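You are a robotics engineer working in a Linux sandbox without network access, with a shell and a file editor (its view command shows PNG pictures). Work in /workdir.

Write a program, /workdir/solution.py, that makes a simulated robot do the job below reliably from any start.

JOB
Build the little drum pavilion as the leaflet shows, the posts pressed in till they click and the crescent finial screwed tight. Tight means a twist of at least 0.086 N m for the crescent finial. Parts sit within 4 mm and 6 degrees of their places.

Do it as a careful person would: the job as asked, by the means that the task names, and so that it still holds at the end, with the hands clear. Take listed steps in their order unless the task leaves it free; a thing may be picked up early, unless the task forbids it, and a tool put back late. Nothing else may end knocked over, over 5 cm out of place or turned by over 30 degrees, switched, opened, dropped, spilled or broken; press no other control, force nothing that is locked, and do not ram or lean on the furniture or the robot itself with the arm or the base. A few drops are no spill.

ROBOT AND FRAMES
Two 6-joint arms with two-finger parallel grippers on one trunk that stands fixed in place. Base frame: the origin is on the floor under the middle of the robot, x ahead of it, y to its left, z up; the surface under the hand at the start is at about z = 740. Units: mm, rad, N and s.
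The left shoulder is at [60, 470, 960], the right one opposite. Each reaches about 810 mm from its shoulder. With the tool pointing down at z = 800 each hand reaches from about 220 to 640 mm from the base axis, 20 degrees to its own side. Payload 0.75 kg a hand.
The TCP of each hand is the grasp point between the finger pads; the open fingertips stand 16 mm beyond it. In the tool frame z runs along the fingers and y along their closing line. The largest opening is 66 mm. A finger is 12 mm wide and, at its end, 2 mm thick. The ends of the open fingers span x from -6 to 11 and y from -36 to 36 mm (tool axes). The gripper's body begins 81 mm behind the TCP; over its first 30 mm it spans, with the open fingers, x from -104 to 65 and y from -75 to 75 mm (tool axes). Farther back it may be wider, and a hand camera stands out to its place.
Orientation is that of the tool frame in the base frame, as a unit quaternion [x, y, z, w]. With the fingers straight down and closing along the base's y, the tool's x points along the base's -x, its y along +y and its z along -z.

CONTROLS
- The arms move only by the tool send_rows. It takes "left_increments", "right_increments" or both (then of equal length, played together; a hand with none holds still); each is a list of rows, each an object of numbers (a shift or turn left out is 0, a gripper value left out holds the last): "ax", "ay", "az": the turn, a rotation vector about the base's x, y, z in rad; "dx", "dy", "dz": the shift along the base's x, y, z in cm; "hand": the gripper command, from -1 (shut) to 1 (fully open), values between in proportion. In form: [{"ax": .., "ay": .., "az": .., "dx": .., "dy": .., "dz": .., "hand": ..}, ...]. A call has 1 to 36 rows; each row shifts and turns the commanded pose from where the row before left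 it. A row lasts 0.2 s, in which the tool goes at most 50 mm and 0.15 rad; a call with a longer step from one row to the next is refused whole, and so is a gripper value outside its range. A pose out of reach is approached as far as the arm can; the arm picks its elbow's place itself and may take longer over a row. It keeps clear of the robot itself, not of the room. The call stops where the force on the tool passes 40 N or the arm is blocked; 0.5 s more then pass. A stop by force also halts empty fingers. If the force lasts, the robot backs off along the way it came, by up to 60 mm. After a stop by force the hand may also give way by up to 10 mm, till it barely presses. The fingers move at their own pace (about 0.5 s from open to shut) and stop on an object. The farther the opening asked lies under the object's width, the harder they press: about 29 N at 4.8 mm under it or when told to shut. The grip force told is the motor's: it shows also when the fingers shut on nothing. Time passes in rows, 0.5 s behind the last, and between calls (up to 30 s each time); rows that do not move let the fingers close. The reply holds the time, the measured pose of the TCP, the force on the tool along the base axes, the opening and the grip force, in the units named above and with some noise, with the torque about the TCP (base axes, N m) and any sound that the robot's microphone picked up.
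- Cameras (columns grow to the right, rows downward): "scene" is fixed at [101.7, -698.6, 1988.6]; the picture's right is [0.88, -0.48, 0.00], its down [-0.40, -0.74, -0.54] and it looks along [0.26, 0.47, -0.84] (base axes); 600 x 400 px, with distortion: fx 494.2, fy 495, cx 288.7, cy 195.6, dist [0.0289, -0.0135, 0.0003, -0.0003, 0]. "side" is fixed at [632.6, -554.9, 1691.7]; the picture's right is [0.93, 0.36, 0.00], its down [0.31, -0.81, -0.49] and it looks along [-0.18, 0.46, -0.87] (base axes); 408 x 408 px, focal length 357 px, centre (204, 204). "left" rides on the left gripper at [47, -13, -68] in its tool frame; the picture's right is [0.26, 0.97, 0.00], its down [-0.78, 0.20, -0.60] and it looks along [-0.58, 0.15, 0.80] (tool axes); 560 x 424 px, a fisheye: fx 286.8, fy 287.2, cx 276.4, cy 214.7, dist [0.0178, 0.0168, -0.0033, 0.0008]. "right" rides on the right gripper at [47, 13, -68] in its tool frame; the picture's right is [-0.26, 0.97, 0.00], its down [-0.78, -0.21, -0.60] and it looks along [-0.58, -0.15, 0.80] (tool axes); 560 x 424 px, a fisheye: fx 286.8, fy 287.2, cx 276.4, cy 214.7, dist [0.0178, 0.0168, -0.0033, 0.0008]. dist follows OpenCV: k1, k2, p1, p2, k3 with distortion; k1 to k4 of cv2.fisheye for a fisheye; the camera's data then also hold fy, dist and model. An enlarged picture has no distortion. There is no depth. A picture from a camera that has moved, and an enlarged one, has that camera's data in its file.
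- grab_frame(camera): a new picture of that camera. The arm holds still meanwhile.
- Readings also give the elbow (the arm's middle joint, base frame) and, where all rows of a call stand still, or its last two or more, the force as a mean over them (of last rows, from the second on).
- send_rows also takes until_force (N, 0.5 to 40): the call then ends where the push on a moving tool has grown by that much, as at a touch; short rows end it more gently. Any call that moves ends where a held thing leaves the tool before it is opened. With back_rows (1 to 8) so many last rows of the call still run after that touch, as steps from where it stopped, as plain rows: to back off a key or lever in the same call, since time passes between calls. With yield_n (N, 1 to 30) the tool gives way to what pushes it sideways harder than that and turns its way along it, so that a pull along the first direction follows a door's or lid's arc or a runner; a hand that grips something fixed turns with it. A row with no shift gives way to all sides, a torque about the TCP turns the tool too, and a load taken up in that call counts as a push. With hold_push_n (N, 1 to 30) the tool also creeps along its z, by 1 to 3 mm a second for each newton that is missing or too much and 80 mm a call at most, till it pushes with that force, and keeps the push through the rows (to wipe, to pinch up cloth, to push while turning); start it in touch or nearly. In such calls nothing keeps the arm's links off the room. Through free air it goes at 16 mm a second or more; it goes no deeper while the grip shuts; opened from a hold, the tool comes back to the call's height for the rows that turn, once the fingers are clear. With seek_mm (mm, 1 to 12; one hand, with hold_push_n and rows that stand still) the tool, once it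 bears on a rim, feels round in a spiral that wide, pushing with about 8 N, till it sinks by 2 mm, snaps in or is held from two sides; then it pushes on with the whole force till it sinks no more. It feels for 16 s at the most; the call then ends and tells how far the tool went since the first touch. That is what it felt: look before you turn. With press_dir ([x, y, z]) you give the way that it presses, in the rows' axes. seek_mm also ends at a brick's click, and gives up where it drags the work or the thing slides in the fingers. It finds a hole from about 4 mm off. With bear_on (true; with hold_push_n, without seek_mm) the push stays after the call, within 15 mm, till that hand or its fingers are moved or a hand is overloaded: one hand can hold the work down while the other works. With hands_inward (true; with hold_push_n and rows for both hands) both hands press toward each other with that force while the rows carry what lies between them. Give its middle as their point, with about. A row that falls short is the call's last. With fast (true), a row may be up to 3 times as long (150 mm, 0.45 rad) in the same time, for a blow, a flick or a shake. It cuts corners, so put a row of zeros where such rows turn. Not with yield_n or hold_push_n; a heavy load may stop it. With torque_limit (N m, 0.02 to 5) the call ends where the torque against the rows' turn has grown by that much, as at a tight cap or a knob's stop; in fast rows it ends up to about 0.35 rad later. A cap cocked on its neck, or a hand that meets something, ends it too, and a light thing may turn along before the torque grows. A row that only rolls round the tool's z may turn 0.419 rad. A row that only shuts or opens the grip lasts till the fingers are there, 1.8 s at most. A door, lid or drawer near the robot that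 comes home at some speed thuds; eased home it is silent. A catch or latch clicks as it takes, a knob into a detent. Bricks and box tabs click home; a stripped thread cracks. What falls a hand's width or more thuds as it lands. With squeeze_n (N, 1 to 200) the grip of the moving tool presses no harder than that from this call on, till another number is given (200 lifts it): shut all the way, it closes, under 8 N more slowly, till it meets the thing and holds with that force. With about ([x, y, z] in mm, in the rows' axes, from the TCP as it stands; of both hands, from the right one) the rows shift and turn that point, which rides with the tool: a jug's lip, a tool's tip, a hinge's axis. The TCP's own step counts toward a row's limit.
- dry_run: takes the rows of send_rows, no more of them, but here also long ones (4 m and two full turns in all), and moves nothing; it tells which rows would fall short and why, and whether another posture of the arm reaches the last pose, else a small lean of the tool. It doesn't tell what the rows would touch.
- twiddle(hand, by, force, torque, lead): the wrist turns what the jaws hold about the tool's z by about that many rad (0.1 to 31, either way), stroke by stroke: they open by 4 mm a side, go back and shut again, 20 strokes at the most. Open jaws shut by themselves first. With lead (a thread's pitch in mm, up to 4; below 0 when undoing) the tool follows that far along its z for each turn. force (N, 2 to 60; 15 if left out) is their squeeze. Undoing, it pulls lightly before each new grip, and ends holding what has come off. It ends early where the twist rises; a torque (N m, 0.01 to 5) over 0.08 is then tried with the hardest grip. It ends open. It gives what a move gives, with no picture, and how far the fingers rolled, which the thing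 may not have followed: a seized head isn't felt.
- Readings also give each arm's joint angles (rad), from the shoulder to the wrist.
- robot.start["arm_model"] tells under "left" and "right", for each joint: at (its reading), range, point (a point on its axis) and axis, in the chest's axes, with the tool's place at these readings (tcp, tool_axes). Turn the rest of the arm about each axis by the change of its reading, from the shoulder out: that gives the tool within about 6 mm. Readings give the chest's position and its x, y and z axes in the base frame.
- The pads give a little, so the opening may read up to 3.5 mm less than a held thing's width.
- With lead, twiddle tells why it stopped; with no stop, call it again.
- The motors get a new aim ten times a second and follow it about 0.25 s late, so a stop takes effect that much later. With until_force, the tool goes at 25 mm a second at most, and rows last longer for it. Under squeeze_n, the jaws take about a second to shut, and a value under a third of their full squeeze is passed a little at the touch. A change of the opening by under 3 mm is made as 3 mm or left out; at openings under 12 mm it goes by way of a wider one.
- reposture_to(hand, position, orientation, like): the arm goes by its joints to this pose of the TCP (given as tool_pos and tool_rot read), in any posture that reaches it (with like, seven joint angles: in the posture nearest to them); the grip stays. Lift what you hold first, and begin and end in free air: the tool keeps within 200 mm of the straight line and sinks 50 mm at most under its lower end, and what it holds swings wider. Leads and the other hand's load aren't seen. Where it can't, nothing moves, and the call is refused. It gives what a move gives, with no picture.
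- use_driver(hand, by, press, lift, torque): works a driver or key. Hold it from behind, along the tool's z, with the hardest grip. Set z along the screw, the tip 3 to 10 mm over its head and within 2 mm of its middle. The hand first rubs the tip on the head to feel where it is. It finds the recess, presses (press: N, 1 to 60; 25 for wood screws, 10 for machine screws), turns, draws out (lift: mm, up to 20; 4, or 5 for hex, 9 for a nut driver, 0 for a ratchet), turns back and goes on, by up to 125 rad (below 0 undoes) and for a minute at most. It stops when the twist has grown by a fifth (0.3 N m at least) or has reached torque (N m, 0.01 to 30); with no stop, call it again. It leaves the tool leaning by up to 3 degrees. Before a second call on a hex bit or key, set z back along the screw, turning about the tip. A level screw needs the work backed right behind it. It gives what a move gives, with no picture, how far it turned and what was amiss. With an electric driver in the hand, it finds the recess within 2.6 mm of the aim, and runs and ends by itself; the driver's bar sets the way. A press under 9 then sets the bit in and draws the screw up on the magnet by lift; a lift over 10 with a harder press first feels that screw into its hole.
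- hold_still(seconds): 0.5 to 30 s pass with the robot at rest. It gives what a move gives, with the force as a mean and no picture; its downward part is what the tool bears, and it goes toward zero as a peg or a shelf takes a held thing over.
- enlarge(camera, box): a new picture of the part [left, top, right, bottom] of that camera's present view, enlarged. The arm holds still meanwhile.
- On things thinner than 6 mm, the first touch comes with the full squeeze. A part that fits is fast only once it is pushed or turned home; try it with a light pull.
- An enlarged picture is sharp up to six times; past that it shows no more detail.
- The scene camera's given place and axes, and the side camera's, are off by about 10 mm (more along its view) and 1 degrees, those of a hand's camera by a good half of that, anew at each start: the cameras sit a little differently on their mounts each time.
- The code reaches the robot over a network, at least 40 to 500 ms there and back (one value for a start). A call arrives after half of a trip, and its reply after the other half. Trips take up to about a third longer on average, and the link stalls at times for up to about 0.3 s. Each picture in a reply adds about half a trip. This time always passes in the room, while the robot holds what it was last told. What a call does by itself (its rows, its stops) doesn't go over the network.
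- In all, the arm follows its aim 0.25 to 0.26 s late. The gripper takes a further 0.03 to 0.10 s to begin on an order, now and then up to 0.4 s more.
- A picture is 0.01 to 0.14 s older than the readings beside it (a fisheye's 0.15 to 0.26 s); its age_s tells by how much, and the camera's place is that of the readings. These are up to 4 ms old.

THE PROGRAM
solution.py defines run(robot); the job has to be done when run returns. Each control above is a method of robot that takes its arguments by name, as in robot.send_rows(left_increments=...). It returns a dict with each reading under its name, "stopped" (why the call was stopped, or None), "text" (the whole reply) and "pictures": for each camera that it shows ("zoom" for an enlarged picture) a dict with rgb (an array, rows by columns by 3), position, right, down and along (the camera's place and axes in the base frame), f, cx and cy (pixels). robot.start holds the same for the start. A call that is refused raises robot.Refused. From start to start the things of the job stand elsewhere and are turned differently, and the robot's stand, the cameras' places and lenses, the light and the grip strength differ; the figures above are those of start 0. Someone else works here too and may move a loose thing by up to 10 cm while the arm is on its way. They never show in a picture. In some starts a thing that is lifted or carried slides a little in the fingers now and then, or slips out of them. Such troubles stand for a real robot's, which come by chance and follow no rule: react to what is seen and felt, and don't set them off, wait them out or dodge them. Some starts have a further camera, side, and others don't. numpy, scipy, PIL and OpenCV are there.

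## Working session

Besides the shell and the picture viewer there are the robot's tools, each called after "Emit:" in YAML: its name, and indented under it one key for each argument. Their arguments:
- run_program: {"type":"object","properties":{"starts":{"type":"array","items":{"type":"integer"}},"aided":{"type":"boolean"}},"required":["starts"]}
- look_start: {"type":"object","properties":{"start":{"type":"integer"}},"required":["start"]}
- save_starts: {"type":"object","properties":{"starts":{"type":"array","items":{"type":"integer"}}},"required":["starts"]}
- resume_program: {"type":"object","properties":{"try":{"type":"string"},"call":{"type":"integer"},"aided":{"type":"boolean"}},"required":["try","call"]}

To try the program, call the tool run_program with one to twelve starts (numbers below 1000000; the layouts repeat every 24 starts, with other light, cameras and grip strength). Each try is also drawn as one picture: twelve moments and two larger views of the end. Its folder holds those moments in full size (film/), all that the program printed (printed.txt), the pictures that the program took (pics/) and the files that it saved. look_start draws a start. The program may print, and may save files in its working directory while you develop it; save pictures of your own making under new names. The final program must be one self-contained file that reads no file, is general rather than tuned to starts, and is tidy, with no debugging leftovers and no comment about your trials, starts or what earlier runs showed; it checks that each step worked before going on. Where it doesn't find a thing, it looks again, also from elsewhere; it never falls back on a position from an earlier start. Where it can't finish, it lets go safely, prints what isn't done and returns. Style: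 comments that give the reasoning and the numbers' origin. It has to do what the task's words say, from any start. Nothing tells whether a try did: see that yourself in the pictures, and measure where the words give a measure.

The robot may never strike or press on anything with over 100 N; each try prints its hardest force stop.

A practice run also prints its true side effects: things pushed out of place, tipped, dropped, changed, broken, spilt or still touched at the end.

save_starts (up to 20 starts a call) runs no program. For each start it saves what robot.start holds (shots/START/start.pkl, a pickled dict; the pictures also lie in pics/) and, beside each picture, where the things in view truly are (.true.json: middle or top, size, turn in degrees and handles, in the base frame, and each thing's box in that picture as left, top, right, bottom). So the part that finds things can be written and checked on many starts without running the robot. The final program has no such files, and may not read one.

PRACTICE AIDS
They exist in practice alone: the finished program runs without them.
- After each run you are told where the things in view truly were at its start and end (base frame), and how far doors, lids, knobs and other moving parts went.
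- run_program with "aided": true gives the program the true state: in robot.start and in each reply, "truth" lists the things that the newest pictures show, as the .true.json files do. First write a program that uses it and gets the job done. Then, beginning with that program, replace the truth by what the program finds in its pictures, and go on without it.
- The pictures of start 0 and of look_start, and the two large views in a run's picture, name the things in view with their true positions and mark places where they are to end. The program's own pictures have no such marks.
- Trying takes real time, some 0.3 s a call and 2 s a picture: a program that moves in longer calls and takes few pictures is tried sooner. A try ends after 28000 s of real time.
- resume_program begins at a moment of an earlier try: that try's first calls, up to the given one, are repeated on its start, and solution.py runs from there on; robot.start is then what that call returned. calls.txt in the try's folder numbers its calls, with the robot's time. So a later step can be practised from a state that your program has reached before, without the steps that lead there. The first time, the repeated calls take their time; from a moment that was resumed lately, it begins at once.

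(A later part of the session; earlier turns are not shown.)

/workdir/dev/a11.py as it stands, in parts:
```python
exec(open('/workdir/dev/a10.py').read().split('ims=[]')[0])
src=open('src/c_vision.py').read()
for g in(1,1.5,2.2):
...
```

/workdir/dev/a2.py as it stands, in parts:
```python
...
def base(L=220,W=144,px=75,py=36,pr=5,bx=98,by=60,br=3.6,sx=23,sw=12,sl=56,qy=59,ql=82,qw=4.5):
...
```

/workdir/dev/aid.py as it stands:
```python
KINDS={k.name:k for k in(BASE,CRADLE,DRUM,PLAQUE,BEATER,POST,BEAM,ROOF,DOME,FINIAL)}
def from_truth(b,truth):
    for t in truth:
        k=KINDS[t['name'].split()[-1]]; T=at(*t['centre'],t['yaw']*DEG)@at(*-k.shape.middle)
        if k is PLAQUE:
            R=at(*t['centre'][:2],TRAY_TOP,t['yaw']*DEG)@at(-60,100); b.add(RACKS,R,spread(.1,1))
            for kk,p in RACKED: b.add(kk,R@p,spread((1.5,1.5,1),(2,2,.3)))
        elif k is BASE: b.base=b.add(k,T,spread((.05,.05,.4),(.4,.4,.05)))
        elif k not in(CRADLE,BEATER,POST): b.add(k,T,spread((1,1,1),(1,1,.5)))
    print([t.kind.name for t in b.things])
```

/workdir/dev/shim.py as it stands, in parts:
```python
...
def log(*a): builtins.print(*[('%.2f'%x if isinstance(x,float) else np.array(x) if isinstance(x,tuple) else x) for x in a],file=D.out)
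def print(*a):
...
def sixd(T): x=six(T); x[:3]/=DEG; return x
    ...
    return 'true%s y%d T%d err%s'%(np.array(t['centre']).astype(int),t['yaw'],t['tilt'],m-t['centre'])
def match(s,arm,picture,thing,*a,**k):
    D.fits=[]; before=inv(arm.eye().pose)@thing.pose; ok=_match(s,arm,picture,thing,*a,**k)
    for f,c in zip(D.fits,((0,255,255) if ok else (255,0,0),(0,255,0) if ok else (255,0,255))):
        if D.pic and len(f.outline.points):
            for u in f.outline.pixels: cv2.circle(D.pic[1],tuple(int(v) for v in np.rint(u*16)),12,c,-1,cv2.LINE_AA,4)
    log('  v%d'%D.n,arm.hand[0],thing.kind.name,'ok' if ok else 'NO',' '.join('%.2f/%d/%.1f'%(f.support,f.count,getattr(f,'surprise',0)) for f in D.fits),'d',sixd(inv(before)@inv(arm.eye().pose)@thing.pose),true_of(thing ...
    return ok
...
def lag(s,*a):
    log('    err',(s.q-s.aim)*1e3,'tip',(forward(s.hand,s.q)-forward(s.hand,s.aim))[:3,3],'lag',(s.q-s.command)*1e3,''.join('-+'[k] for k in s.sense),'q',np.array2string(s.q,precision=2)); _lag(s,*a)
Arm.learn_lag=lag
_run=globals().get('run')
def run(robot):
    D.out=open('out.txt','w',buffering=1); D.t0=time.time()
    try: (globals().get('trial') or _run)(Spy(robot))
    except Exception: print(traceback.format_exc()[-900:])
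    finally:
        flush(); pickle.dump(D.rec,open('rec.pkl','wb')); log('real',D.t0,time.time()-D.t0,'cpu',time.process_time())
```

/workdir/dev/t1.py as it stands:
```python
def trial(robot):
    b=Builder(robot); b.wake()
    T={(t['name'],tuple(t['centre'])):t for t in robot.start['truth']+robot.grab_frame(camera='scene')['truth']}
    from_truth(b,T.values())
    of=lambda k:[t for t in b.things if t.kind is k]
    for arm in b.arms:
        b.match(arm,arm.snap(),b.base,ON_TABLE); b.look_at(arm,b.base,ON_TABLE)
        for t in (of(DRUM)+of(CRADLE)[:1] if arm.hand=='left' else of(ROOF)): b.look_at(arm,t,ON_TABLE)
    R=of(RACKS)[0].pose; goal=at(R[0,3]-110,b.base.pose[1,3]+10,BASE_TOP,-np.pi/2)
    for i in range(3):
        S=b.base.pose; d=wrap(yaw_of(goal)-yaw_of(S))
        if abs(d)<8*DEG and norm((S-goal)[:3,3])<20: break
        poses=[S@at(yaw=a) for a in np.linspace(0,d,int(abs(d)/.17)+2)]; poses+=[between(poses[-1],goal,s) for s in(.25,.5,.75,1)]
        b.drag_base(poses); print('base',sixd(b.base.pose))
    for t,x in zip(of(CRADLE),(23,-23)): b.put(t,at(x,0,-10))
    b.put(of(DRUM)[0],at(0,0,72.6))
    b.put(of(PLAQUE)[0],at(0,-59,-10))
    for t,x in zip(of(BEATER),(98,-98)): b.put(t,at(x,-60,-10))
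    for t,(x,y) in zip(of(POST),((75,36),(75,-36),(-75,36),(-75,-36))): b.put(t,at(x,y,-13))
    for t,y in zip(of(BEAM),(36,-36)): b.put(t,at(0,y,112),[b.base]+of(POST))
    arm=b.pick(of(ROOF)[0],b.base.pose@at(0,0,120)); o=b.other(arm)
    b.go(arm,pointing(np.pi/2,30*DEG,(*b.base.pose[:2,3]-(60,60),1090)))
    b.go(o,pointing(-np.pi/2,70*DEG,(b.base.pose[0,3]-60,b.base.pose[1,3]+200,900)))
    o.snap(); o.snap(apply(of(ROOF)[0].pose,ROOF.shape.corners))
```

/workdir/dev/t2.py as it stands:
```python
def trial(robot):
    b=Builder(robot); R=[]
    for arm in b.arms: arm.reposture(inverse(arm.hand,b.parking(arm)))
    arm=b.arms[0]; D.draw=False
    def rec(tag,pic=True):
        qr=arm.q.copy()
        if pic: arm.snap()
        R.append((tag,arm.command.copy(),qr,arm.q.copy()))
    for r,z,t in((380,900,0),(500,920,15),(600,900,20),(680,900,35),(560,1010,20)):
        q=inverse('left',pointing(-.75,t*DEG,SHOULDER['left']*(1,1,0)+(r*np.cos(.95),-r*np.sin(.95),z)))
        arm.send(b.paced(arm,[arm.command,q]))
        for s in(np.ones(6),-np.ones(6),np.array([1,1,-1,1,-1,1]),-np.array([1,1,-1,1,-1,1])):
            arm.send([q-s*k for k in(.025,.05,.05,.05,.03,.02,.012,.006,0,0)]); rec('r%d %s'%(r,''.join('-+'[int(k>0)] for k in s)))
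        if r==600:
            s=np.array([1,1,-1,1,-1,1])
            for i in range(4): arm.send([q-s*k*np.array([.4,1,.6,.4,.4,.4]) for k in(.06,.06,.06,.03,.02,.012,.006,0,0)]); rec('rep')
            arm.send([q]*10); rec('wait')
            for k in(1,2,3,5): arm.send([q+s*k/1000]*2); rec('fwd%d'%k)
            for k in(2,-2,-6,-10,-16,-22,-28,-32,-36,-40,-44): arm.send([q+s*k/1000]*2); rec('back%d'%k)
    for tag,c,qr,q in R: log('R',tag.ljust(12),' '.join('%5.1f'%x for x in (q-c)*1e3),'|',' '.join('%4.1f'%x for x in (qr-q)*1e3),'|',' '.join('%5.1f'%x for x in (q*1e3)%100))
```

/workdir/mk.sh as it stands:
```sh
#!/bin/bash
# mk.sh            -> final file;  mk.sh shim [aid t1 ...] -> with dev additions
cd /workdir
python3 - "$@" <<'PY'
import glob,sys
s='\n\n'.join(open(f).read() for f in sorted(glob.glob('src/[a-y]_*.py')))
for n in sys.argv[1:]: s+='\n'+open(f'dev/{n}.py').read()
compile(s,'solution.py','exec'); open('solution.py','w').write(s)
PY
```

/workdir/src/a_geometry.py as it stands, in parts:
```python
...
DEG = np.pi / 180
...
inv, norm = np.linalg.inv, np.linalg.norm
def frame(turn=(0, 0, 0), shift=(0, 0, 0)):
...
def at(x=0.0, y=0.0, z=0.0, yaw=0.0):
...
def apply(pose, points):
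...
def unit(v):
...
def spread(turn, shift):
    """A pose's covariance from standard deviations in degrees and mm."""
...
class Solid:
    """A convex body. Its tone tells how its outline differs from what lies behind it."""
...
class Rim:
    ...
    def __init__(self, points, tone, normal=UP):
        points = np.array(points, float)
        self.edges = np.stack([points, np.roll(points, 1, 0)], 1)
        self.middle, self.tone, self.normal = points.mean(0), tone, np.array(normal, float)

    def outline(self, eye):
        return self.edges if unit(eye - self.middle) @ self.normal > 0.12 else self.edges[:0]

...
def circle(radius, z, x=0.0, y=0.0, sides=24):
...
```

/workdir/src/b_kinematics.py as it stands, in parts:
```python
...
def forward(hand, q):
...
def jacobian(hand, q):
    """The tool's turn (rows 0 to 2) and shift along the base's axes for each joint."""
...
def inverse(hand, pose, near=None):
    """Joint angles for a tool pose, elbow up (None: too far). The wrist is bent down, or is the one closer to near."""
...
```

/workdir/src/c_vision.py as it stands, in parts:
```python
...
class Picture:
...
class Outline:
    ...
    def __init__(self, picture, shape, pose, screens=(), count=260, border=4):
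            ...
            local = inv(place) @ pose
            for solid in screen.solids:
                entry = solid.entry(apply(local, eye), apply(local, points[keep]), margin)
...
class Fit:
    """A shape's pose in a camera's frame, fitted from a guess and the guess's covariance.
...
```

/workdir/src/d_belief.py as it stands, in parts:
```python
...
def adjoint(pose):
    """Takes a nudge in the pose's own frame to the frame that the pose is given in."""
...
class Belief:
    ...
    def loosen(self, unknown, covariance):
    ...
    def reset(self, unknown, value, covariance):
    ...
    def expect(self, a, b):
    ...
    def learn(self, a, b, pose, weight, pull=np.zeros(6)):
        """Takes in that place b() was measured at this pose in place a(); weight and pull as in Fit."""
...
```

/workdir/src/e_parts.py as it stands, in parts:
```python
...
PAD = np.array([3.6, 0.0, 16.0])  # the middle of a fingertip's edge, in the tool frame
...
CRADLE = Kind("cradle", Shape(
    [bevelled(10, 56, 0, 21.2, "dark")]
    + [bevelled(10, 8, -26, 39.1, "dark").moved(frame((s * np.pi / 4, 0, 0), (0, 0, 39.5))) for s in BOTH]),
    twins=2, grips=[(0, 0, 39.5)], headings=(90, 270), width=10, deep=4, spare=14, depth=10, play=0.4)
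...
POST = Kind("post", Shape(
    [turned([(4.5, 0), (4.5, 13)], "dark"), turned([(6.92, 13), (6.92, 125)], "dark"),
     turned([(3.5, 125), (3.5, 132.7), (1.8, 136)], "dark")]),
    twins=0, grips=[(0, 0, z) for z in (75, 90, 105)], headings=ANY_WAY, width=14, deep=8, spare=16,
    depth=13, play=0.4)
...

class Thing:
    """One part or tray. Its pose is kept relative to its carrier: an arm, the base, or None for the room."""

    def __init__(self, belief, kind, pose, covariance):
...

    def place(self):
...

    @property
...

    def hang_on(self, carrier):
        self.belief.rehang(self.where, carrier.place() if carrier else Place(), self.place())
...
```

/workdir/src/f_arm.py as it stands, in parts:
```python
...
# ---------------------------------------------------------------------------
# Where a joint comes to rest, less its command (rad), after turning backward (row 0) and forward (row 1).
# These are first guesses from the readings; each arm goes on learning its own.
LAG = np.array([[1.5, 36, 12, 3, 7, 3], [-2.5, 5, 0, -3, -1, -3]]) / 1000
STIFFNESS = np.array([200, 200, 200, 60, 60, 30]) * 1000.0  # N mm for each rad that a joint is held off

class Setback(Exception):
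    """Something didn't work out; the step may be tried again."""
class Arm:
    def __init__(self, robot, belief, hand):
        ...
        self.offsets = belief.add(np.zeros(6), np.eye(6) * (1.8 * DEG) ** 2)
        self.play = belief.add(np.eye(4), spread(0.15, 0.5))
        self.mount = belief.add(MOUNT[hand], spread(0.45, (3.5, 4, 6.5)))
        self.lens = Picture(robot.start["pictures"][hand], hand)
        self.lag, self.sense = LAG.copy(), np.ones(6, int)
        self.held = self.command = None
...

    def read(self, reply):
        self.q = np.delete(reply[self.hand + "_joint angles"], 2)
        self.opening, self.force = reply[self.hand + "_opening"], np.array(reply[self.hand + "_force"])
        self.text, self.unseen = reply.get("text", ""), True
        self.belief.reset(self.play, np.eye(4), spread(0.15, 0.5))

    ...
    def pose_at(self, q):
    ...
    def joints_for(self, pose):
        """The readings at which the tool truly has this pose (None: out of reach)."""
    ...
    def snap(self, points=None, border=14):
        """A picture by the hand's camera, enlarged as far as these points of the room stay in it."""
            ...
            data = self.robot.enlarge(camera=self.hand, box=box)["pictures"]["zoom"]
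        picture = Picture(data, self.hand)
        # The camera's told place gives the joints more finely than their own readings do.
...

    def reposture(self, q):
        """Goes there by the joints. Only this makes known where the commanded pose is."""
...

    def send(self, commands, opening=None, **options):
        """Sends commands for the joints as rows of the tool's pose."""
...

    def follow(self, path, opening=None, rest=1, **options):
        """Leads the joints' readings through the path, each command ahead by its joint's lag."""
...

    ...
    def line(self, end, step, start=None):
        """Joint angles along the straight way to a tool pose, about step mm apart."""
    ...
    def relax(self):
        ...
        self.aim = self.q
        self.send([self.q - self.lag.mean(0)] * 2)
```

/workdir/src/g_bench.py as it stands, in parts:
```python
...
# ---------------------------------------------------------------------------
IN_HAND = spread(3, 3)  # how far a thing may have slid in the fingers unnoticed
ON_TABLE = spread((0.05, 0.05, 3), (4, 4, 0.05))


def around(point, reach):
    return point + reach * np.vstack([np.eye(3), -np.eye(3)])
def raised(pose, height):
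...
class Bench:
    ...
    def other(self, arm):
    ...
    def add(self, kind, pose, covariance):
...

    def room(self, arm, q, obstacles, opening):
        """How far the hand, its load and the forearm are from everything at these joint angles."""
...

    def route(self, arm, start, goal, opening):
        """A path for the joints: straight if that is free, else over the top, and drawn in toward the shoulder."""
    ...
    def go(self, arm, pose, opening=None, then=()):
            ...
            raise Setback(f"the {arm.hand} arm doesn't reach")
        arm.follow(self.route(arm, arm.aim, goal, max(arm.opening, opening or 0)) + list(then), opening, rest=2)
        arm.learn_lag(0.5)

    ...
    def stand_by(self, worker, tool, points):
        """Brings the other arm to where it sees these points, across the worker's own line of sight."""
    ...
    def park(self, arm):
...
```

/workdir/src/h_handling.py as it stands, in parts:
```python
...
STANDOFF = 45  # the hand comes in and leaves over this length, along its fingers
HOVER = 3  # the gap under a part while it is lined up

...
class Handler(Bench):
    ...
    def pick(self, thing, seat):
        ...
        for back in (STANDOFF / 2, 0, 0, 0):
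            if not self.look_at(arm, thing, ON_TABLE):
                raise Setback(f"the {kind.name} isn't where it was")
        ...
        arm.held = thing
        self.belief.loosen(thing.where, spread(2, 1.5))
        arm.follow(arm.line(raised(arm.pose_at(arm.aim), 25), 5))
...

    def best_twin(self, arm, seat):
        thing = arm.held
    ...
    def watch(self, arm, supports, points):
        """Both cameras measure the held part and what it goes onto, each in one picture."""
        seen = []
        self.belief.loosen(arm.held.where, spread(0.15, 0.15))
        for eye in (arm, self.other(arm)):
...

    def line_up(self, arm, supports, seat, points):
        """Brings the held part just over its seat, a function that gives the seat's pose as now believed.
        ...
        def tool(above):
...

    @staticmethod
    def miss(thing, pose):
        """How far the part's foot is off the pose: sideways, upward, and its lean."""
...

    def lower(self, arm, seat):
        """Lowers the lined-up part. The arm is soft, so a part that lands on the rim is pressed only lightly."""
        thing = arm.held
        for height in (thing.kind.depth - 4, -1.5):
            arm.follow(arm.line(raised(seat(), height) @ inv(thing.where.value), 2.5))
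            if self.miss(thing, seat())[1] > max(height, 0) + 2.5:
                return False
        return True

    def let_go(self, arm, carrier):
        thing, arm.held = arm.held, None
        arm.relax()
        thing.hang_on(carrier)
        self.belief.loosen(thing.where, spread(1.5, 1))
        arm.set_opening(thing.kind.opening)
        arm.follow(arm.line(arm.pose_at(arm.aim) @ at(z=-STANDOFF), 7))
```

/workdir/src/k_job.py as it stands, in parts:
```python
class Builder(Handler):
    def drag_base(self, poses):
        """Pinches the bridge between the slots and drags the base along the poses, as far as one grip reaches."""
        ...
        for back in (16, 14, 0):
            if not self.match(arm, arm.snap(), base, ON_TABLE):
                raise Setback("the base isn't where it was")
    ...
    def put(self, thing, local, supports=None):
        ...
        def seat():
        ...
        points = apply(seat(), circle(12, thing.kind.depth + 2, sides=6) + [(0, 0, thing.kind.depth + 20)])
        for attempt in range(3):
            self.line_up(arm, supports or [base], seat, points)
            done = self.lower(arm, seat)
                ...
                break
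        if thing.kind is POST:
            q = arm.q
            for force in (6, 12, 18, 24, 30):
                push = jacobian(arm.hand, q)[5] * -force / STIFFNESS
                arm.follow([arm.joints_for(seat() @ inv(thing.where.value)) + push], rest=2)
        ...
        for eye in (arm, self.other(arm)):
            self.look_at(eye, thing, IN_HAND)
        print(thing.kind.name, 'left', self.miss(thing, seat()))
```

```bash
cd /workdir && python3 - <<'E'
import re
def sub(path,a,b):
    s=open(path).read(); assert s.count(a)==1,(path,a,s.count(a)); open(path,'w').write(s.replace(a,b))
def between(path,a,b,new):
    s=open(path).read(); i=s.index(a); j=s.index(b,i) if b else len(s); open(path,'w').write(s[:i]+new+s[j:])
open('dev/ed.py','w').write('''def sub(path,a,b):
    s=open(path).read(); assert s.count(a)==1,(path,a,s.count(a)); open(path,'w').write(s.replace(a,b))
def between(path,a,b,new):
    s=open(path).read(); i=s.index(a); j=s.index(b,i) if b else len(s); open(path,'w').write(s[:i]+new+s[j:])
''')
f='src/f_arm.py'
between(f,'# Where a joint comes to rest','STIFFNESS','''# A joint comes to rest off its command: it sags under the hand's weight, and friction holds it back.
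# Both grow with the weight's lever about it. Fitted to the readings, this leaves about 0.7 mm at the tool.
SAG = np.array([0, 41.5, 23.4, 40, 40, 0]) * 1e-6  # rad for each mm of lever
FRICTION = np.array([1.6, 2.2, 5.5, 3.3, 3.2, 1.3]) * 1e-3
LOAD_FRICTION = np.array([0, 23.6, 0, 0, 0, 0]) * 1e-6
''')
sub(f,'self.lag, self.sense = LAG.copy(), np.ones(6, int)','self.trim, self.sense = np.zeros(6), np.ones(6)')
between(f,'        self.q = np.delete(reply','        self.opening, self.force','''        # The tool's pose is told more finely than the joints are.
        coarse = np.delete(reply[self.hand + "_joint angles"], 2)
        fine = inverse(self.hand, frame(Rotation.from_quat(reply[self.hand + "_tool_rot"]).as_rotvec(),
                                        reply[self.hand + "_tool_pos"]), coarse)
        self.q = coarse if fine is None else fine
''')
sub(f,'self.text, self.unseen = reply.get("text", ""), True\n        self.belief.reset(self.play, np.eye(4), spread(0.15, 0.5))','self.text = reply.get("text", "")\n        self.belief.reset(self.play, np.eye(4), spread(0.12, 0.4))')
between(f,'        picture = Picture(data, self.hand)','    def reposture','        return Picture(data, self.hand)\n\n')
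between(f,'    def follow','    def line','''    def lag(self, q, sense):
        """Readings less commands at these joint angles, after each joint turned in this sense (1 or -1)."""
        slopes = jacobian(self.hand, q)
        lever = -slopes[5] + np.cross(slopes[:3].T, 120 * forward(self.hand, q)[:3, 2])[:, 2]  # the hand's weight lies 120 mm back
        return SAG * lever - sense * (FRICTION + LOAD_FRICTION * np.abs(lever)) + self.trim

    def follow(self, path, opening=None, rest=1, **options):
        """Leads the joints' readings through the path, each command ahead by its joint's lag."""
        commands = []
        for q in path:
            self.sense = np.where(np.abs(q - self.aim) > 1e-4, np.sign(q - self.aim), self.sense)
            ready = self.aim - self.lag(self.aim, self.sense)
            if not commands and np.abs(ready - self.command).max() > 0.004:
                commands.append(ready)  # first take up the friction, so that all joints set off together
            commands.append(q - self.lag(q, self.sense))
            self.aim = q
        self.send(commands + commands[-1:] * rest, opening, **options)

    def learn_lag(self, share):
        """To be called after a move through free air."""
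        self.trim = (self.trim + share * (self.q - self.aim)).clip(-0.03, 0.03)

''')
sub(f,'self.q - self.lag.mean(0)','self.q - self.lag(self.q, 0)')
g='src/g_bench.py'
sub(g,'''IN_HAND = spread(3, 3)  # how far a thing may have slid in the fingers unnoticed
ON_TABLE = spread((0.05, 0.05, 3), (4, 4, 0.05))


''','')
between(g,'    def match','    def room','''    def match(self, arm, picture, thing):
        """Looks for the thing where it is believed to be, then within its slack. Tells whether it was seen."""
        guess, covariance = self.belief.expect(arm.eye(), thing.place())
        screens = self.screens(arm, thing)
        fit = Fit(picture, thing.shape, guess, 2 * covariance + spread(0.1, 0.15), screens)
        if fit.support < 0.85 or fit.surprise > 3:
            loose = Fit(picture, thing.shape, guess, 3 * covariance + thing.slack(), screens)
            if loose.support > 0.6 and (loose.support > fit.support + 0.08 or fit.surprise > 3):
                self.belief.loosen(thing.where, thing.slack())
                fit = loose
        if fit.support < 0.55:
            return False
        self.belief.learn(arm.eye, thing.place, fit.pose, fit.weight, fit.pull)
        return True

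    def look_at(self, arm, thing):
        return self.match(arm, arm.snap(apply(thing.pose, thing.shape.corners)), thing)

''')
sub(g,'''        arm.follow(self.route(''','''        arm.trim /= 2  # much of it belongs to the posture
        arm.follow(self.route(''')
e='src/e_parts.py'
sub(e,'''    def hang_on(self, carrier):''','''    def slack(self):
        """The covariance of what may happen to it unnoticed. Between the fingers it can only swivel and slide."""
        if isinstance(self.carrier, Arm):
            pads = adjoint(inv(self.where.value) @ at(*PAD) @ at(z=-5))
            return pads @ spread((1.5, 4, 1.5), (3, 0.6, 3)) @ pads.T
        return spread(2, 2) if self.carrier else ON_TABLE

    def hang_on(self, carrier):''')
sub(e,'\n\nclass Thing:','ON_TABLE = spread((0.05, 0.05, 3), (4, 4, 0.05))\n\n\nclass Thing:')
a='src/a_geometry.py'
sub(a,'''tone, np.array(normal, float)
''','''tone, np.array(normal, float)
        swollen = points + 1.2 * unit(points - self.middle)
        self.patch = Solid(np.vstack([swollen, swollen - self.normal]), tone)
''')
sub('src/c_vision.py','for solid in screen.solids:','for solid in screen.solids + [rim.patch for rim in screen.rims if rim.tone == "dark"]:')
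h='src/h_handling.py'
sub(h,'self.look_at(arm, thing, ON_TABLE)','self.look_at(arm, thing)')
between(h,'        self.belief.loosen(thing.where, spread(2, 1.5))','    def best_twin','''        self.belief.loosen(thing.where, spread(0.5, 0.6) + thing.slack() / 8)
        arm.follow(arm.line(raised(arm.pose_at(arm.aim), 25), 5))
        return arm

''')
between(h,'        self.belief.loosen(arm.held.where, spread(0.15','    @staticmethod\n    def miss','''        self.belief.loosen(arm.held.where, arm.held.slack() / 400)
        for eye in (arm, self.other(arm)):
            picture = eye.snap(np.vstack([points, apply(arm.held.pose, arm.held.shape.corners)]))
            seen.append([self.match(eye, picture, thing) for thing in supports + [arm.held]])
        return np.any(seen, 0)

    @staticmethod
    def tool_for(arm, pose):
        """The pose to ask of the arm so that what it holds has this one."""
        return pose @ inv(arm.held.where.value) @ inv(arm.play.value)

    def line_up(self, arm, supports, seat, points):
        """Brings the held part just over its seat, a function that gives the seat's pose as now believed."""
        thing = arm.held
        height = thing.kind.depth + HOVER
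        for attempt in range(8):
            self.watch(arm, supports, points)
            aside, above, _ = self.miss(thing, raised(seat(), height))
            if attempt and aside < thing.kind.play * (1 + 0.25 * attempt) and abs(above) < 2:
                return
            arm.follow(arm.line(self.tool_for(arm, raised(seat(), height + above / 4 * (above > 8))), 3))
            arm.learn_lag(0.6)
        raise Setback(f"the {thing.kind.name} can't be lined up")

''')
between(h,'    def lower','    def let_go','''    def lower(self, arm, seat):
        """Lowers the lined-up part. The arm is soft, so a part that lands on the rim is pressed only lightly."""
        thing = arm.held
        mouth = self.tool_for(arm, raised(seat(), thing.kind.depth - 4))
        arm.follow(arm.line(mouth, 1.8))
        for radius in (1.2, 2.4, None):
            if self.miss(thing, seat())[1] < thing.kind.depth - 2.2:
                break
            if radius is None:
                return False
            arm.follow([arm.joints_for(at(*point) @ mouth) for point in circle(radius, 0, sides=10) + [(radius, 0, 0), (0, 0, 0)]])
        arm.follow(arm.line(self.tool_for(arm, raised(seat(), -6)), 2.5))
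        return self.miss(thing, seat())[1] < 2

''')
k='src/k_job.py'
s=open(k).read().replace(', base, ON_TABLE)',', base)').replace('thing, IN_HAND)','thing)'); open(k,'w').write(s)
sub(k,'''        for attempt in range(3):
            self.line_up''','''        self.stand_by(arm, self.tool_for(arm, raised(seat(), thing.kind.depth)), points)
        self.go(arm, self.tool_for(arm, raised(seat(), thing.kind.depth + 20)))
        for attempt in range(3):
            self.line_up''')
sub(k,'''                break
        if thing.kind is POST''','''                break
            arm.follow(arm.line(raised(arm.pose, 9), 4))
        if thing.kind is POST''')
s=open('dev/t1.py').read().replace(',ON_TABLE)',')'); open('dev/t1.py','w').write(s)
sub('dev/shim.py',"'-+'[k] for","'-+'[int(k>0)] for")
sub('dev/shim.py',"Arm.learn_lag=lag\n","""Arm.learn_lag=lag
_miss=Handler.miss
def miss(thing,pose):
    m=_miss(thing,pose); log('      miss %.1f %.1f'%m[:2],sixd(inv(pose)@thing.pose)); return m
Handler.miss=staticmethod(miss)
""")
s=open('dev/t1.py').read().replace('b.put(','put(').replace("    for t,x in zip(of(CRADLE)","""    def put(t,*a):
        try: b.put(t,*a)
        except Setback as e:
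            print('SETBACK',e)
            if any(x.held for x in b.arms): raise
    for t,x in zip(of(CRADLE)"""); open('dev/t1.py','w').write(s)
E
./mk.sh shim aid t1
```

```text
(no output)
```

Emit:
run_program:
  starts: [8,9,15]
  aided: true

```text
start 8: the program ran to its end; ended at 89 s after 65 calls; force stops 0; side effects: bedug cradle1 is still touched; picture: runs/011_start8/film.png
truly, at the start (base frame, mm): drum stand base middle [390.0, -5.0, 753.0], turned -18.0 degrees; drum cradle middle [465.0, 387.0, 783.0], turned -89.0 degrees; drum cradle middle [466.0, 327.0, 783.0], turned -89.0 degrees; little drum middle [316.0, 403.0, 774.0], turned 23.0 degrees; front plaque middle [351.0, 239.0, 768.0], turned -89.0 degrees; drum beater middle [468.0, 262.0, 785.0], turned -89.0 degrees; drum beater middle [469.0, 212.0, 785.0], turned -89.0 degrees; roof beam middle [303.0, -277.0, 754.0], turned -89.0 degrees; roof beam middle [355.0, -276.0, 754.0], turned -89.0 degrees; little roof middle [518.0, -273.0, 794.0], turned -89.0 degrees; little dome middle [418.0, -236.0, 761.0], turned 6.0 degrees; dark post middle [562.0, 394.0, 819.0], turned -89.0 degrees; dark post middle [564.0, 339.0, 819.0], turned -89.0 degrees; dark post middle [565.0, 284.0, 819.0], turned -89.0 degrees; dark post middle [566.0, 229.0, 819.0], turned -89.0 degrees; crescent finial middle [404.0, -297.0, 765.0], turned 45.0 degrees
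truly, at the end (base frame, mm): drum stand base middle [358.0, -4.0, 753.0], turned -91.0 degrees; drum cradle middle [464.0, 387.0, 783.0], turned -89.0 degrees; drum cradle middle [361.0, -32.0, 804.0], turned -90.0 degrees; little drum middle [315.0, 403.0, 775.0], turned 23.0 degrees; front plaque middle [351.0, 239.0, 768.0], turned -89.0 degrees; drum beater middle [468.0, 262.0, 785.0], turned -89.0 degrees; drum beater middle [469.0, 212.0, 785.0], turned -89.0 degrees; roof beam middle [303.0, -277.0, 754.0], turned -89.0 degrees; roof beam middle [355.0, -276.0, 754.0], turned -89.0 degrees; little roof middle [518.0, -273.0, 794.0], turned -89.0 degrees; little dome middle [418.0, -236.0, 761.0], turned 6.0 degrees; dark post middle [562.0, 394.0, 819.0], turned -89.0 degrees; dark post middle [563.0, 339.0, 819.0], turned -89.0 degrees; dark post middle [565.0, 285.0, 819.0], turned -89.0 degrees; dark post middle [566.0, 230.0, 819.0], turned -89.0 degrees; crescent finial middle [404.0, -297.0, 765.0], turned 45.0 degrees
7 ['base', 'drum', 'tray with the racks', 'plaque', 'cradle', 'cradle', 'beater', 'beater', 'post', 'post', 'post', 'post', 'beam', 'beam', 'roof', 'dome', 'finial']
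28 base [ -0.0   0.0 -90.8 357.9  -3.3 766.0]
65 SETBACK the cradle can't be lined up
65 Traceback (most recent call last):
  File "solution.py", line 1282, in run
    try: (globals().get('trial') or _run)(Spy(robot))
         ~~~~~~~~~~~~~~~~~~~~~~~~~~~~~~~~^^^^^^^^^^^^
  File "solution.py", line 1317, in trial
    for t,x in zip(of(CRADLE),(23,-23)): put(t,at(x,0,-10))
                                         ~~~^^^^^^^^^^^^^^^
  File "solution.py", line 1313, in put
    try: b.put(t,*a)
         ~~~~~^^^^^^
  File "solution.py", line 1202, in put
    self.line_up(arm, supports or [base], seat, points)
    ~~~~~~~~~~~~^^^^^^^^^^^^^^^^^^^^^^^^^^^^^^^^^^^^^^^
  File "solution.py", line 1124, in line_up
    raise Setback(f"the {thing.kind.name} can't be lined up")
<run_path>.Setback: the cradle can't be lined up

start 9: the program ran to its end; ended at 14 s after 17 calls; force stops 0; side effects: none; picture: runs/011_start9/film.png
truly, at the start (base frame, mm): drum stand base middle [488.0, -42.0, 753.0], turned -91.0 degrees; drum cradle middle [530.0, 340.0, 783.0], turned -87.0 degrees; drum cradle middle [533.0, 280.0, 783.0], turned -87.0 degrees; little drum middle [419.0, 309.0, 774.0], turned -87.0 degrees; front plaque middle [420.0, 189.0, 768.0], turned -87.0 degrees; drum beater middle [536.0, 215.0, 785.0], turned -87.0 degrees; drum beater middle [539.0, 165.0, 785.0], turned -87.0 degrees; roof beam middle [355.0, -251.0, 754.0], turned 94.0 degrees; roof beam middle [404.0, -335.0, 754.0], turned -88.0 degrees; little roof middle [567.0, -331.0, 794.0], turned -88.0 degrees; little dome middle [449.0, -220.0, 761.0], turned -47.0 degrees; dark post middle [627.0, 350.0, 819.0], turned -87.0 degrees; dark post middle [630.0, 295.0, 819.0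], turned -87.0 degrees; dark post middle [633.0, 240.0, 819.0], turned -87.0 degrees; dark post middle [635.0, 185.0, 819.0], turned -87.0 degrees; crescent finial middle [458.0, -348.0, 765.0], turned -13.0 degrees
truly, at the end (base frame, mm): drum stand base middle [561.0, -33.0, 753.0], turned -90.0 degrees; drum cradle middle [530.0, 340.0, 783.0], turned -87.0 degrees; drum cradle middle [533.0, 280.0, 783.0], turned -87.0 degrees; little drum middle [419.0, 309.0, 774.0], turned -87.0 degrees; front plaque middle [420.0, 189.0, 768.0], turned -87.0 degrees; drum beater middle [536.0, 215.0, 785.0], turned -87.0 degrees; drum beater middle [539.0, 165.0, 785.0], turned -87.0 degrees; roof beam middle [355.0, -251.0, 754.0], turned 94.0 degrees; roof beam middle [404.0, -335.0, 754.0], turned -88.0 degrees; little roof middle [567.0, -331.0, 794.0], turned -88.0 degrees; little dome middle [449.0, -220.0, 761.0], turned -47.0 degrees; dark post middle [627.0, 350.0, 819.0], turned -87.0 degrees; dark post middle [630.0, 295.0, 819.0], turned -87.0 degrees; dark post middle [633.0, 240.0, 819.0], turned -87.0 degrees; dark post middle [635.0, 185.0, 819.0], turned -87.0 degrees; crescent finial middle [458.0, -348.0, 765.0], turned -13.0 degrees
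7 ['base', 'drum', 'tray with the racks', 'plaque', 'cradle', 'cradle', 'beater', 'beater', 'post', 'post', 'post', 'post', 'beam', 'beam', 'roof', 'dome', 'finial']
17 Traceback (most recent call last):
  File "solution.py", line 1282, in run
    try: (globals().get('trial') or _run)(Spy(robot))
         ~~~~~~~~~~~~~~~~~~~~~~~~~~~~~~~~^^^^^^^^^^^^
  File "solution.py", line 1311, in trial
    b.drag_base(poses); print('base',sixd(b.base.pose))
    ~~~~~~~~~~~^^^^^^^
  File "solution.py", line 1175, in drag_base
    raise Setback("the base isn't where it was")
<run_path>.Setback: the base isn't where it was

start 15: the program ran to its end; ended at 12 s after 17 calls; force stops 0; side effects: none; picture: runs/011_start15/film.png
truly, at the start (base frame, mm): drum stand base middle [447.0, 15.0, 753.0], turned -90.0 degrees; drum cradle middle [500.0, 383.0, 783.0], turned -87.0 degrees; drum cradle middle [503.0, 323.0, 783.0], turned -87.0 degrees; little drum middle [329.0, 368.0, 774.0], turned 111.0 degrees; front plaque middle [390.0, 232.0, 768.0], turned -87.0 degrees; drum beater middle [506.0, 258.0, 785.0], turned -87.0 degrees; drum beater middle [509.0, 208.0, 785.0], turned -87.0 degrees; roof beam middle [343.0, -287.0, 754.0], turned -89.0 degrees; roof beam middle [395.0, -286.0, 754.0], turned -89.0 degrees; little roof middle [558.0, -282.0, 794.0], turned -89.0 degrees; little dome middle [447.0, -235.0, 761.0], turned -89.0 degrees; dark post middle [597.0, 393.0, 819.0], turned -87.0 degrees; dark post middle [600.0, 338.0, 819.0], turned -87.0 degrees; dark post middle [603.0, 283.0, 819.0], turned -87.0 degrees; dark post middle [606.0, 228.0, 819.0], turned -87.0 degrees; crescent finial middle [455.0, -290.0, 765.0], turned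 -65.0 degrees
truly, at the end (base frame, mm): drum stand base middle [367.0, -9.0, 753.0], turned -89.0 degrees; drum cradle middle [500.0, 383.0, 783.0], turned -87.0 degrees; drum cradle middle [503.0, 323.0, 783.0], turned -87.0 degrees; little drum middle [329.0, 368.0, 774.0], turned 111.0 degrees; front plaque middle [390.0, 232.0, 768.0], turned -87.0 degrees; drum beater middle [506.0, 258.0, 785.0], turned -87.0 degrees; drum beater middle [509.0, 208.0, 785.0], turned -87.0 degrees; roof beam middle [343.0, -287.0, 754.0], turned -89.0 degrees; roof beam middle [395.0, -286.0, 754.0], turned -89.0 degrees; little roof middle [558.0, -282.0, 794.0], turned -89.0 degrees; little dome middle [447.0, -235.0, 761.0], turned -89.0 degrees; dark post middle [597.0, 393.0, 819.0], turned -87.0 degrees; dark post middle [600.0, 338.0, 819.0], turned -87.0 degrees; dark post middle [603.0, 283.0, 819.0], turned -87.0 degrees; dark post middle [606.0, 228.0, 819.0], turned -87.0 degrees; crescent finial middle [455.0, -290.0, 765.0], turned -65.0 degrees
7 ['base', 'drum', 'tray with the racks', 'plaque', 'cradle', 'cradle', 'beater', 'beater', 'post', 'post', 'post', 'post', 'beam', 'beam', 'roof', 'dome', 'finial']
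17 Traceback (most recent call last):
  File "solution.py", line 1282, in run
    try: (globals().get('trial') or _run)(Spy(robot))
         ~~~~~~~~~~~~~~~~~~~~~~~~~~~~~~~~^^^^^^^^^^^^
  File "solution.py", line 1311, in trial
    b.drag_base(poses); print('base',sixd(b.base.pose))
    ~~~~~~~~~~~^^^^^^^
  File "solution.py", line 1175, in drag_base
    raise Setback("the base isn't where it was")
<run_path>.Setback: the base isn't where it was
```

```bash
cd /workdir && sed -n '/^#35/,$p' runs/011_start8/out.txt | cut -c1-175 | grep -v "^  File\|^    \S*\~" | head -64
```

```text
#35 t46 l pick/put 3 p [468.4 334.1 798.6] F [-3.4  0.6  1.9] M [0.03, 0.07, 0.01] o 23.9 0.0  
    err [ -4.4   0.8  -0.7   7.1  -1.7 -10.0] tip [ 0.7  0.9 -0.2] lag [ -1.5   6.2  14.1   3.4  -2.2 -10.8] -+-+-- q [ 0.36  0.42  1.95 -0.15  0.55  0.51]
  v36 l cradle ok 0.76/91/0.7 0.78/93/0.2 d [ 0.0 -0.1  0.1  0.3  0.2 -0.0] true[466 327 783] y-89 T0 err[ 0.8  0.3 -0.3]
#37 t48 l pick/put 3 p [469.2 333.2 799.2] F [-4.7  2.2  1.3] M [-0.12, -0.1, 0.02] o 23.9 0.1  
    err [-1.7  1.4 -4.3  1.8  0.9  8.2] tip [1.4 0.1 0.5] lag [-1.5  7.2 10.1  2.4 -0.6  1.4] -+-+-- q [ 0.36  0.43  1.95 -0.15  0.55  0.53]
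#38 t49 l set_opening/pick 1 p [469.4 333.0 799.3] F [-2.0  1.5  1.1] M [0.01, 0.06, 0.04] o 8.9 32.6  
#39 t52 l pick/put 8 p [467.1 333.5 822.8] F [ 0.5 -0.1 -5.1] M [-0.02, -0.15, -0.03] o 8.9 32.8  
#40 t58 r go/stand_by 25 p [ 431.8 -249.9  868.2] F [ 6.4  1.4 -3.7] M [-0.15, -0.17, -0.11] o 65.5 0.0  
    err [ 3.4  2.8 -5.7 -6.6 -1.5  3.6] tip [ 0.6  0.6 -0.9] lag [  4.3  32.6  -4.6 -10.8  -6.3   6.8] --+++- q [ 0.20  0.57  1.63  0.80  1.36 -2.21]
#41 t64 l go/put 20 p [351.0 -19.2 836.7] F [ 0.5 -1.5  1.9] M [0.11, 0.11, 0.06] o 8.9 32.8  
    err [ 4.7 -4.6  1.6 -2.7  1.0  0.2] tip [-1.9 -1.1  2.2] lag [ 1.9  4.0  3.5  3.5  2.1 -2.7] +++--+ q [ 1.10  0.82  1.05 -0.19  1.17  1.15]
  v42 l base ok 0.95/144/2.2 d [0.3 0.3 0.2 1.5 9.6 3.7] true[358  -4 753] y-91 T0 err[0.2 0.5 0.0]
  v42 l cradle ok 0.96/90/0.8 d [ 0.1 -0.4  0.6  0.5 -0.5  0.4] true[346 -26 820] y-91 T1 err[0.1 0.1 0.1]
  v43 r base ok 0.99/176/1.3 d [ 0.5  0.3  0.1 -0.5  2.2  1.0] true[358  -4 753] y-91 T0 err[0.4 0.6 0.0]
  v43 r cradle ok 0.89/201/0.7 d [ 0.1 -0.0 -0.1  0.1  0.0 -0.2] true[346 -26 820] y-91 T1 err[ 0.3  0.1 -0.2]
      miss 11.7 16.1 [  0.0  -0.7   0.1  -0.0 -11.7  16.1]
#44 t68 l line_up/put 7 p [362.0 -19.8 823.2] F [-4.8  9.9 -0.2] M [-0.12, 0.02, 0.01] o 8.9 33.2  
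    err [ 0.9  5.1 -5.3  0.5  6.7  1.0] tip [-0.7  0.2 -1.4] lag [ 3.7 11.5  8.4  5.4  1.9  0.8] -+--+- q [ 1.08  0.88  0.99 -0.20  1.19  1.13]
  v45 l base ok 0.97/202/0.8 d [ 0.0  0.1 -0.1  0.1 -0.2 -0.0] true[358  -4 753] y-91 T0 err[0.4 0.5 0.0]
  v45 l cradle ok 0.98/83/0.2 d [ 0.0 -0.0  0.0  0.0  0.0  0.0] true[358 -26 807] y-90 T0 err[-0.3 -0.1 -0.5]
  v46 r base ok 0.99/131/3.3 0.98/130/1.0 d [-0.0 -0.0  0.0  1.2  0.7 -0.1] true[358  -4 753] y-91 T0 err[ 1.2 -0.9 -0.0]
  v46 r cradle ok 0.80/194/1.2 0.79/190/0.9 d [ 0.0 -0.0 -0.0  0.2  0.2 -0.3] true[358 -26 807] y-90 T0 err[-0.2 -0.1 -0.8]
      miss 2.5 2.5 [-0.2  0.3  0.2 -2.1 -1.2  2.5]
#47 t71 l line_up/put 4 p [363.6 -22.6 821.7] F [-3.0  7.3  0.3] M [0.15, 0.0, 0.07] o 8.9 33.1  
    err [-0.2  2.2 -7.5  0.6  3.4 -6.7] tip [ 0.6 -1.0  1.0] lag [-0.0 11.7  3.0  5.8  9.0 -6.3] ++---- q [ 1.08  0.89  0.98 -0.20  1.18  1.12]
  v48 l base ok 0.98/174/2.2 d [ 0.1  0.1 -0.1 -1.4 -0.7  0.1] true[358  -4 753] y-91 T0 err[ 1.0 -0.6 -0.0]
  v48 l cradle ok 0.98/120/0.7 d [ 0.1  0.1  0.0 -0.1  0.1  0.1] true[359 -29 805] y-91 T0 err[ 0.9 -1.0 -0.2]
  v49 r base ok 0.99/244/3.9 0.94/233/1.9 d [-0.0 -0.1  0.1  1.5  1.0 -0.1] true[358  -4 753] y-91 T0 err[ 2.1 -2.2 -0.1]
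  v49 r cradle ok 0.71/152/1.8 0.69/168/1.3 d [-0.0  0.0 -0.0 -0.4 -0.2 -0.5] true[359 -29 805] y-91 T0 err[ 0.9 -0.8 -0.6]
      miss 0.8 0.7 [-0.0  0.1 -0.4  0.6  0.2  0.7]
#50 t74 l line_up/put 3 p [365.3 -24.0 823.0] F [ 6.0 -9.6 -3.2] M [0.13, -0.02, 0.0] o 8.9 33.2  
    err [-2.7 -1.0 -4.6  4.6 -7.5 -3.1] tip [ 1.8 -2.2  2.0] lag [ 0.6 40.9  1.4  3.5  0.1 -9.4] ---+-+ q [ 1.08  0.88  0.98 -0.19  1.17  1.12]
  v51 l base ok 0.97/182/3.9 0.97/182/1.0 d [ 0.1  0.0 -0.2 -2.6 -1.5 -0.0] true[358  -4 753] y-91 T0 err[ 0.5  0.5 -0.1]
  v51 l cradle ok 0.97/116/0.3 d [ 0.0  0.0  0.0 -0.0  0.0  0.0] true[361 -31 806] y-91 T1 err[0.1 0.2 0.0]
  v52 r base ok 0.93/132/4.3 0.90/128/1.3 d [-0.0 -0.1  0.3  3.3  1.8 -0.1] true[358  -4 753] y-91 T0 err[ 2.3 -2.9 -0.1]
  v52 r cradle ok 0.65/168/1.9 0.63/163/0.6 d [ 0.0  0.0 -0.0  0.1  0.1 -0.6] true[361 -31 807] y-91 T1 err[ 0.3 -0.0 -1.5]
      miss 2.3 1.8 [ 0.1 -0.7 -0.1  1.8  1.4  1.8]
#53 t76 l line_up/put 3 p [364.2 -21.6 820.0] F [-3.2  6.2  0.8] M [-0.1, -0.08, -0.05] o 8.9 32.8  
    err [-2.4  1.2  1.0  3.2  1.8  1.9] tip [ 0.3  1.2 -1.1] lag [-0.8 11.5  4.2  4.9 -1.5 -6.2] -+-+++ q [ 1.08  0.89  0.98 -0.19  1.18  1.13]
  v54 l base ok 0.98/169/4.3 0.98/170/1.2 d [ 0.1  0.1 -0.2 -3.0 -1.6  0.2] true[358  -4 753] y-91 T0 err[ 0.5  0.2 -0.2]
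  v54 l cradle ok 0.98/120/0.4 d [ 0.0  0.0  0.0 -0.0  0.0  0.1] true[360 -28 803] y-90 T0 err[ 0.1 -0.2 -0.4]
  v55 r base ok 0.99/250/5.1 0.94/236/1.7 d [-0.0 -0.1  0.3  3.9  2.4 -0.1] true[358  -4 753] y-91 T0 err[ 2.9 -3.8 -0.2]
  v55 r cradle ok 0.84/174/2.9 0.84/174/0.9 d [ 0.1  0.0 -0.1 -0.0  0.2 -0.9] true[360 -28 803] y-90 T0 err[ 0.3 -0.4 -1.2]
      miss 2.1 -1.7 [-0.2  0.0  0.3 -1.9 -0.3 -1.7]
#56 t79 l line_up/put 2 p [364.4 -20.6 819.6] F [-4.1  8.8  0.6] M [-0.15, -0.02, 0.0] o 8.9 33.5  
    err [-2.4 -1.1  8.6 -0.4  0.8  3.8] tip [ 0.1  2.9 -2.0] lag [-2.2  9.9 12.4  3.3 -1.4 -0.5] -+-++- q [ 1.08  0.89  0.98 -0.20  1.19  1.13]
  v57 l base ok 0.99/180/5.4 0.99/178/1.4 d [ 0.1  0.1 -0.2 -3.9 -2.2  0.2] true[358  -4 753] y-91 T0 err[ 0.5  0.4 -0.4]
  v57 l cradle ok 0.95/81/0.5 d [-0.0 -0.0  0.0  0.0 -0.1  0.1] true[360 -27 803] y-90 T0 err[ 0.4 -0.0 -1.1]
  v58 r base ok 0.56/141/3.4 0.92/232/1.7 d [-0.0 -0.1  0.3  4.5  2.6 -0.1] true[358  -4 753] y-91 T0 err[ 3.0 -4.2 -0.4]
  v58 r cradle ok 0.85/172/2.5 0.85/175/0.7 d [ 0.1  0.1 -0.0  0.2  0.1 -0.7] true[360 -27 803] y-90 T0 err[ 0.4 -0.3 -1.8]
      miss 3.7 -2.1 [-0.2  0.4  0.3 -3.6 -0.3 -2.1]
#59 t82 l line_up/put 3 p [366.2 -22.6 821.3] F [-4.5  9.6  0.9] M [-0.17, -0.01, 0.04] o 8.9 33.2  
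    err [-1.7  4.0 -6.3 -5.0  7.5 -0.2] tip [ 1.6  1.2 -0.3] lag [-3.0 14.3  2.7  5.1  5.8 -4.9] -+--++ q [ 1.08  0.90  0.96 -0.20  1.19  1.13]
  v60 l base ok 0.99/183/5.8 0.98/183/1.7 d [ 0.1  0.2 -0.3 -4.4 -2.2  0.2] true[358  -4 753] y-91 T0 err[ 0.6  0.4 -0.6]
  v60 l cradle ok 0.96/119/0.4 d [-0.0  0.0  0.0 -0.0 -0.0  0.1] true[362 -29 805] y-90 T0 err[ 0.3  0.0 -1.6]
  v61 r base ok 0.99/246/5.7 0.92/230/1.7 d [-0.1 -0.1  0.3  4.8  2.4 -0.1] true[358  -4 753] y-91 T0 err[ 3.0 -4.4 -0.6]
  v61 r cradle ok 0.83/174/2.4 0.81/170/0.5 d [ 0.1  0.1 -0.0  0.3 -0.2 -0.7] true[362 -29 805] y-90 T0 err[ 0.1 -0.4 -2.2]
      miss 2.4 -0.3 [ 0.1  0.4  0.2 -1.7  1.6 -0.3]
#62 t85 l line_up/put 3 p [365.9 -23.2 821.5] F [-3.0  6.5 -0.2] M [-0.07, 0.02, -0.02] o 8.9 32.7  
    err [-1.2  2.5 -4.1 -3.4  4.6 -0.9] tip [ 1.1  0.7 -0.2] lag [-3.4 15.3  1.1  3.6  7.4 -3.1] -+--+- q [ 1.08  0.90  0.96 -0.20  1.19  1.13]
  v63 l base ok 0.98/184/5.8 0.97/179/1.6 d [ 0.1  0.1 -0.4 -4.4 -2.2  0.4] true[358  -4 753] y-91 T0 err[ 0.6  0.3 -0.8]
  v63 l cradle ok 0.97/118/0.4 d [-0.0 -0.0  0.0 -0.0 -0.0  0.1] true[361 -30 805] y-90 T0 err[ 0.9  0.4 -1.8]
  v64 r base ok 0.57/143/3.5 0.92/227/1.8 d [-0.1 -0.1  0.4  5.0  2.7 -0.1] true[358  -4 753] y-91 T0 err[ 3.1 -4.8 -0.8]
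  v64 r cradle ok 0.83/172/2.7 0.81/171/0.6 d [ 0.1  0.1 -0.0  0.3 -0.1 -0.8] true[361 -30 805] y-90 T0 err[ 0.8 -0.0 -2.6]grep: warning: stray \ before ~
```

```bash
cd /workdir && python3 - <<'E'
exec(open('dev/ed.py').read())
f='src/f_arm.py'; g='src/g_bench.py'; h='src/h_handling.py'; k='src/k_job.py'
sub(f,'self.belief.reset(self.play, np.eye(4), spread(0.12, 0.4))','self.belief.reset(self.play, np.eye(4), PLAY)')
sub(f,'belief.add(np.eye(4), spread(0.15, 0.5))','belief.add(np.eye(4), PLAY)')
sub(f,'STIFFNESS =','PLAY = spread(0.15, 0.5)  # what the fixed errors of the joints leave unexplained at each stop\nSTIFFNESS =')
sub(f,'        return Picture(data, self.hand)\n','        self.belief.loosen(self.play, PLAY)\n        return Picture(data, self.hand)\n')
sub(f,'def learn_lag(self, share):','def learn_lag(self):')
sub(f,'self.trim + share *','self.trim + 0.25 *')
import re
for p in (g,h,k):
    s=open(p).read(); open(p,'w').write(re.sub(r'learn_lag\(0\.\d\)','learn_lag()',s))
sub(g,'''        if fit.support < 0.85 or fit.surprise > 3:''','''        if fit.support < 0.85 or fit.surprise > 4:''')
sub(g,'''0.08 or fit.surprise > 3''','''0.1 or fit.surprise > 4''')
between(h,'        for attempt in range(8):','            arm.learn_lag()\n        raise','''        for attempt in range(6):
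            self.watch(arm, supports, points)
            aside, above, _ = self.miss(thing, raised(seat(), height))
            if attempt and aside < 1 + 0.5 * attempt and abs(above) < 3:
                return
            arm.follow(arm.line(self.tool_for(arm, raised(seat(), height)), 4))
''')
sub(h,'HOVER = 3','HOVER = 5')
sub(h,'arm.line(mouth, 1.8)','arm.line(mouth, 2.5)')
sub('dev/t1.py',"b.drag_base(poses); print('base',sixd(b.base.pose))","""try: b.drag_base(poses); print('base',sixd(b.base.pose))
        except Setback as e: print(e); refind(b,robot,b.base)""")
sub('dev/t1.py',"if any(x.held for x in b.arms): raise","if any(x.held for x in b.arms): raise\n            refind(b,robot,t); b.put(t,*a)")
sub('dev/aid.py',"    print([t.kind.name for t in b.things])\n","""def refind(b,robot,thing):
    for arm in b.arms: b.park(arm)
    for t in robot.grab_frame(camera='scene')['truth']+robot.grab_frame(camera='left')['truth']+robot.grab_frame(camera='right')['truth']:
        k=KINDS[t['name'].split()[-1]]
        if k is thing.kind and all(norm(apply(o.pose,k.shape.middle)-t['centre'])>15 for o in b.things if o.kind is k and o is not thing):
            b.belief.reset(thing.where,at(*t['centre'],t['yaw']*DEG)@at(*-k.shape.middle),ON_TABLE/4); return
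""")
sub('dev/shim.py',"print(traceback.format_exc()[-900:])","log(traceback.format_exc()); print(' | '.join(l.strip()[-70:] for l in traceback.format_exc().split('\\n') if not l.startswith('    '))[-300:])")
E
./mk.sh shim aid t1
```

```text
(no output)
```

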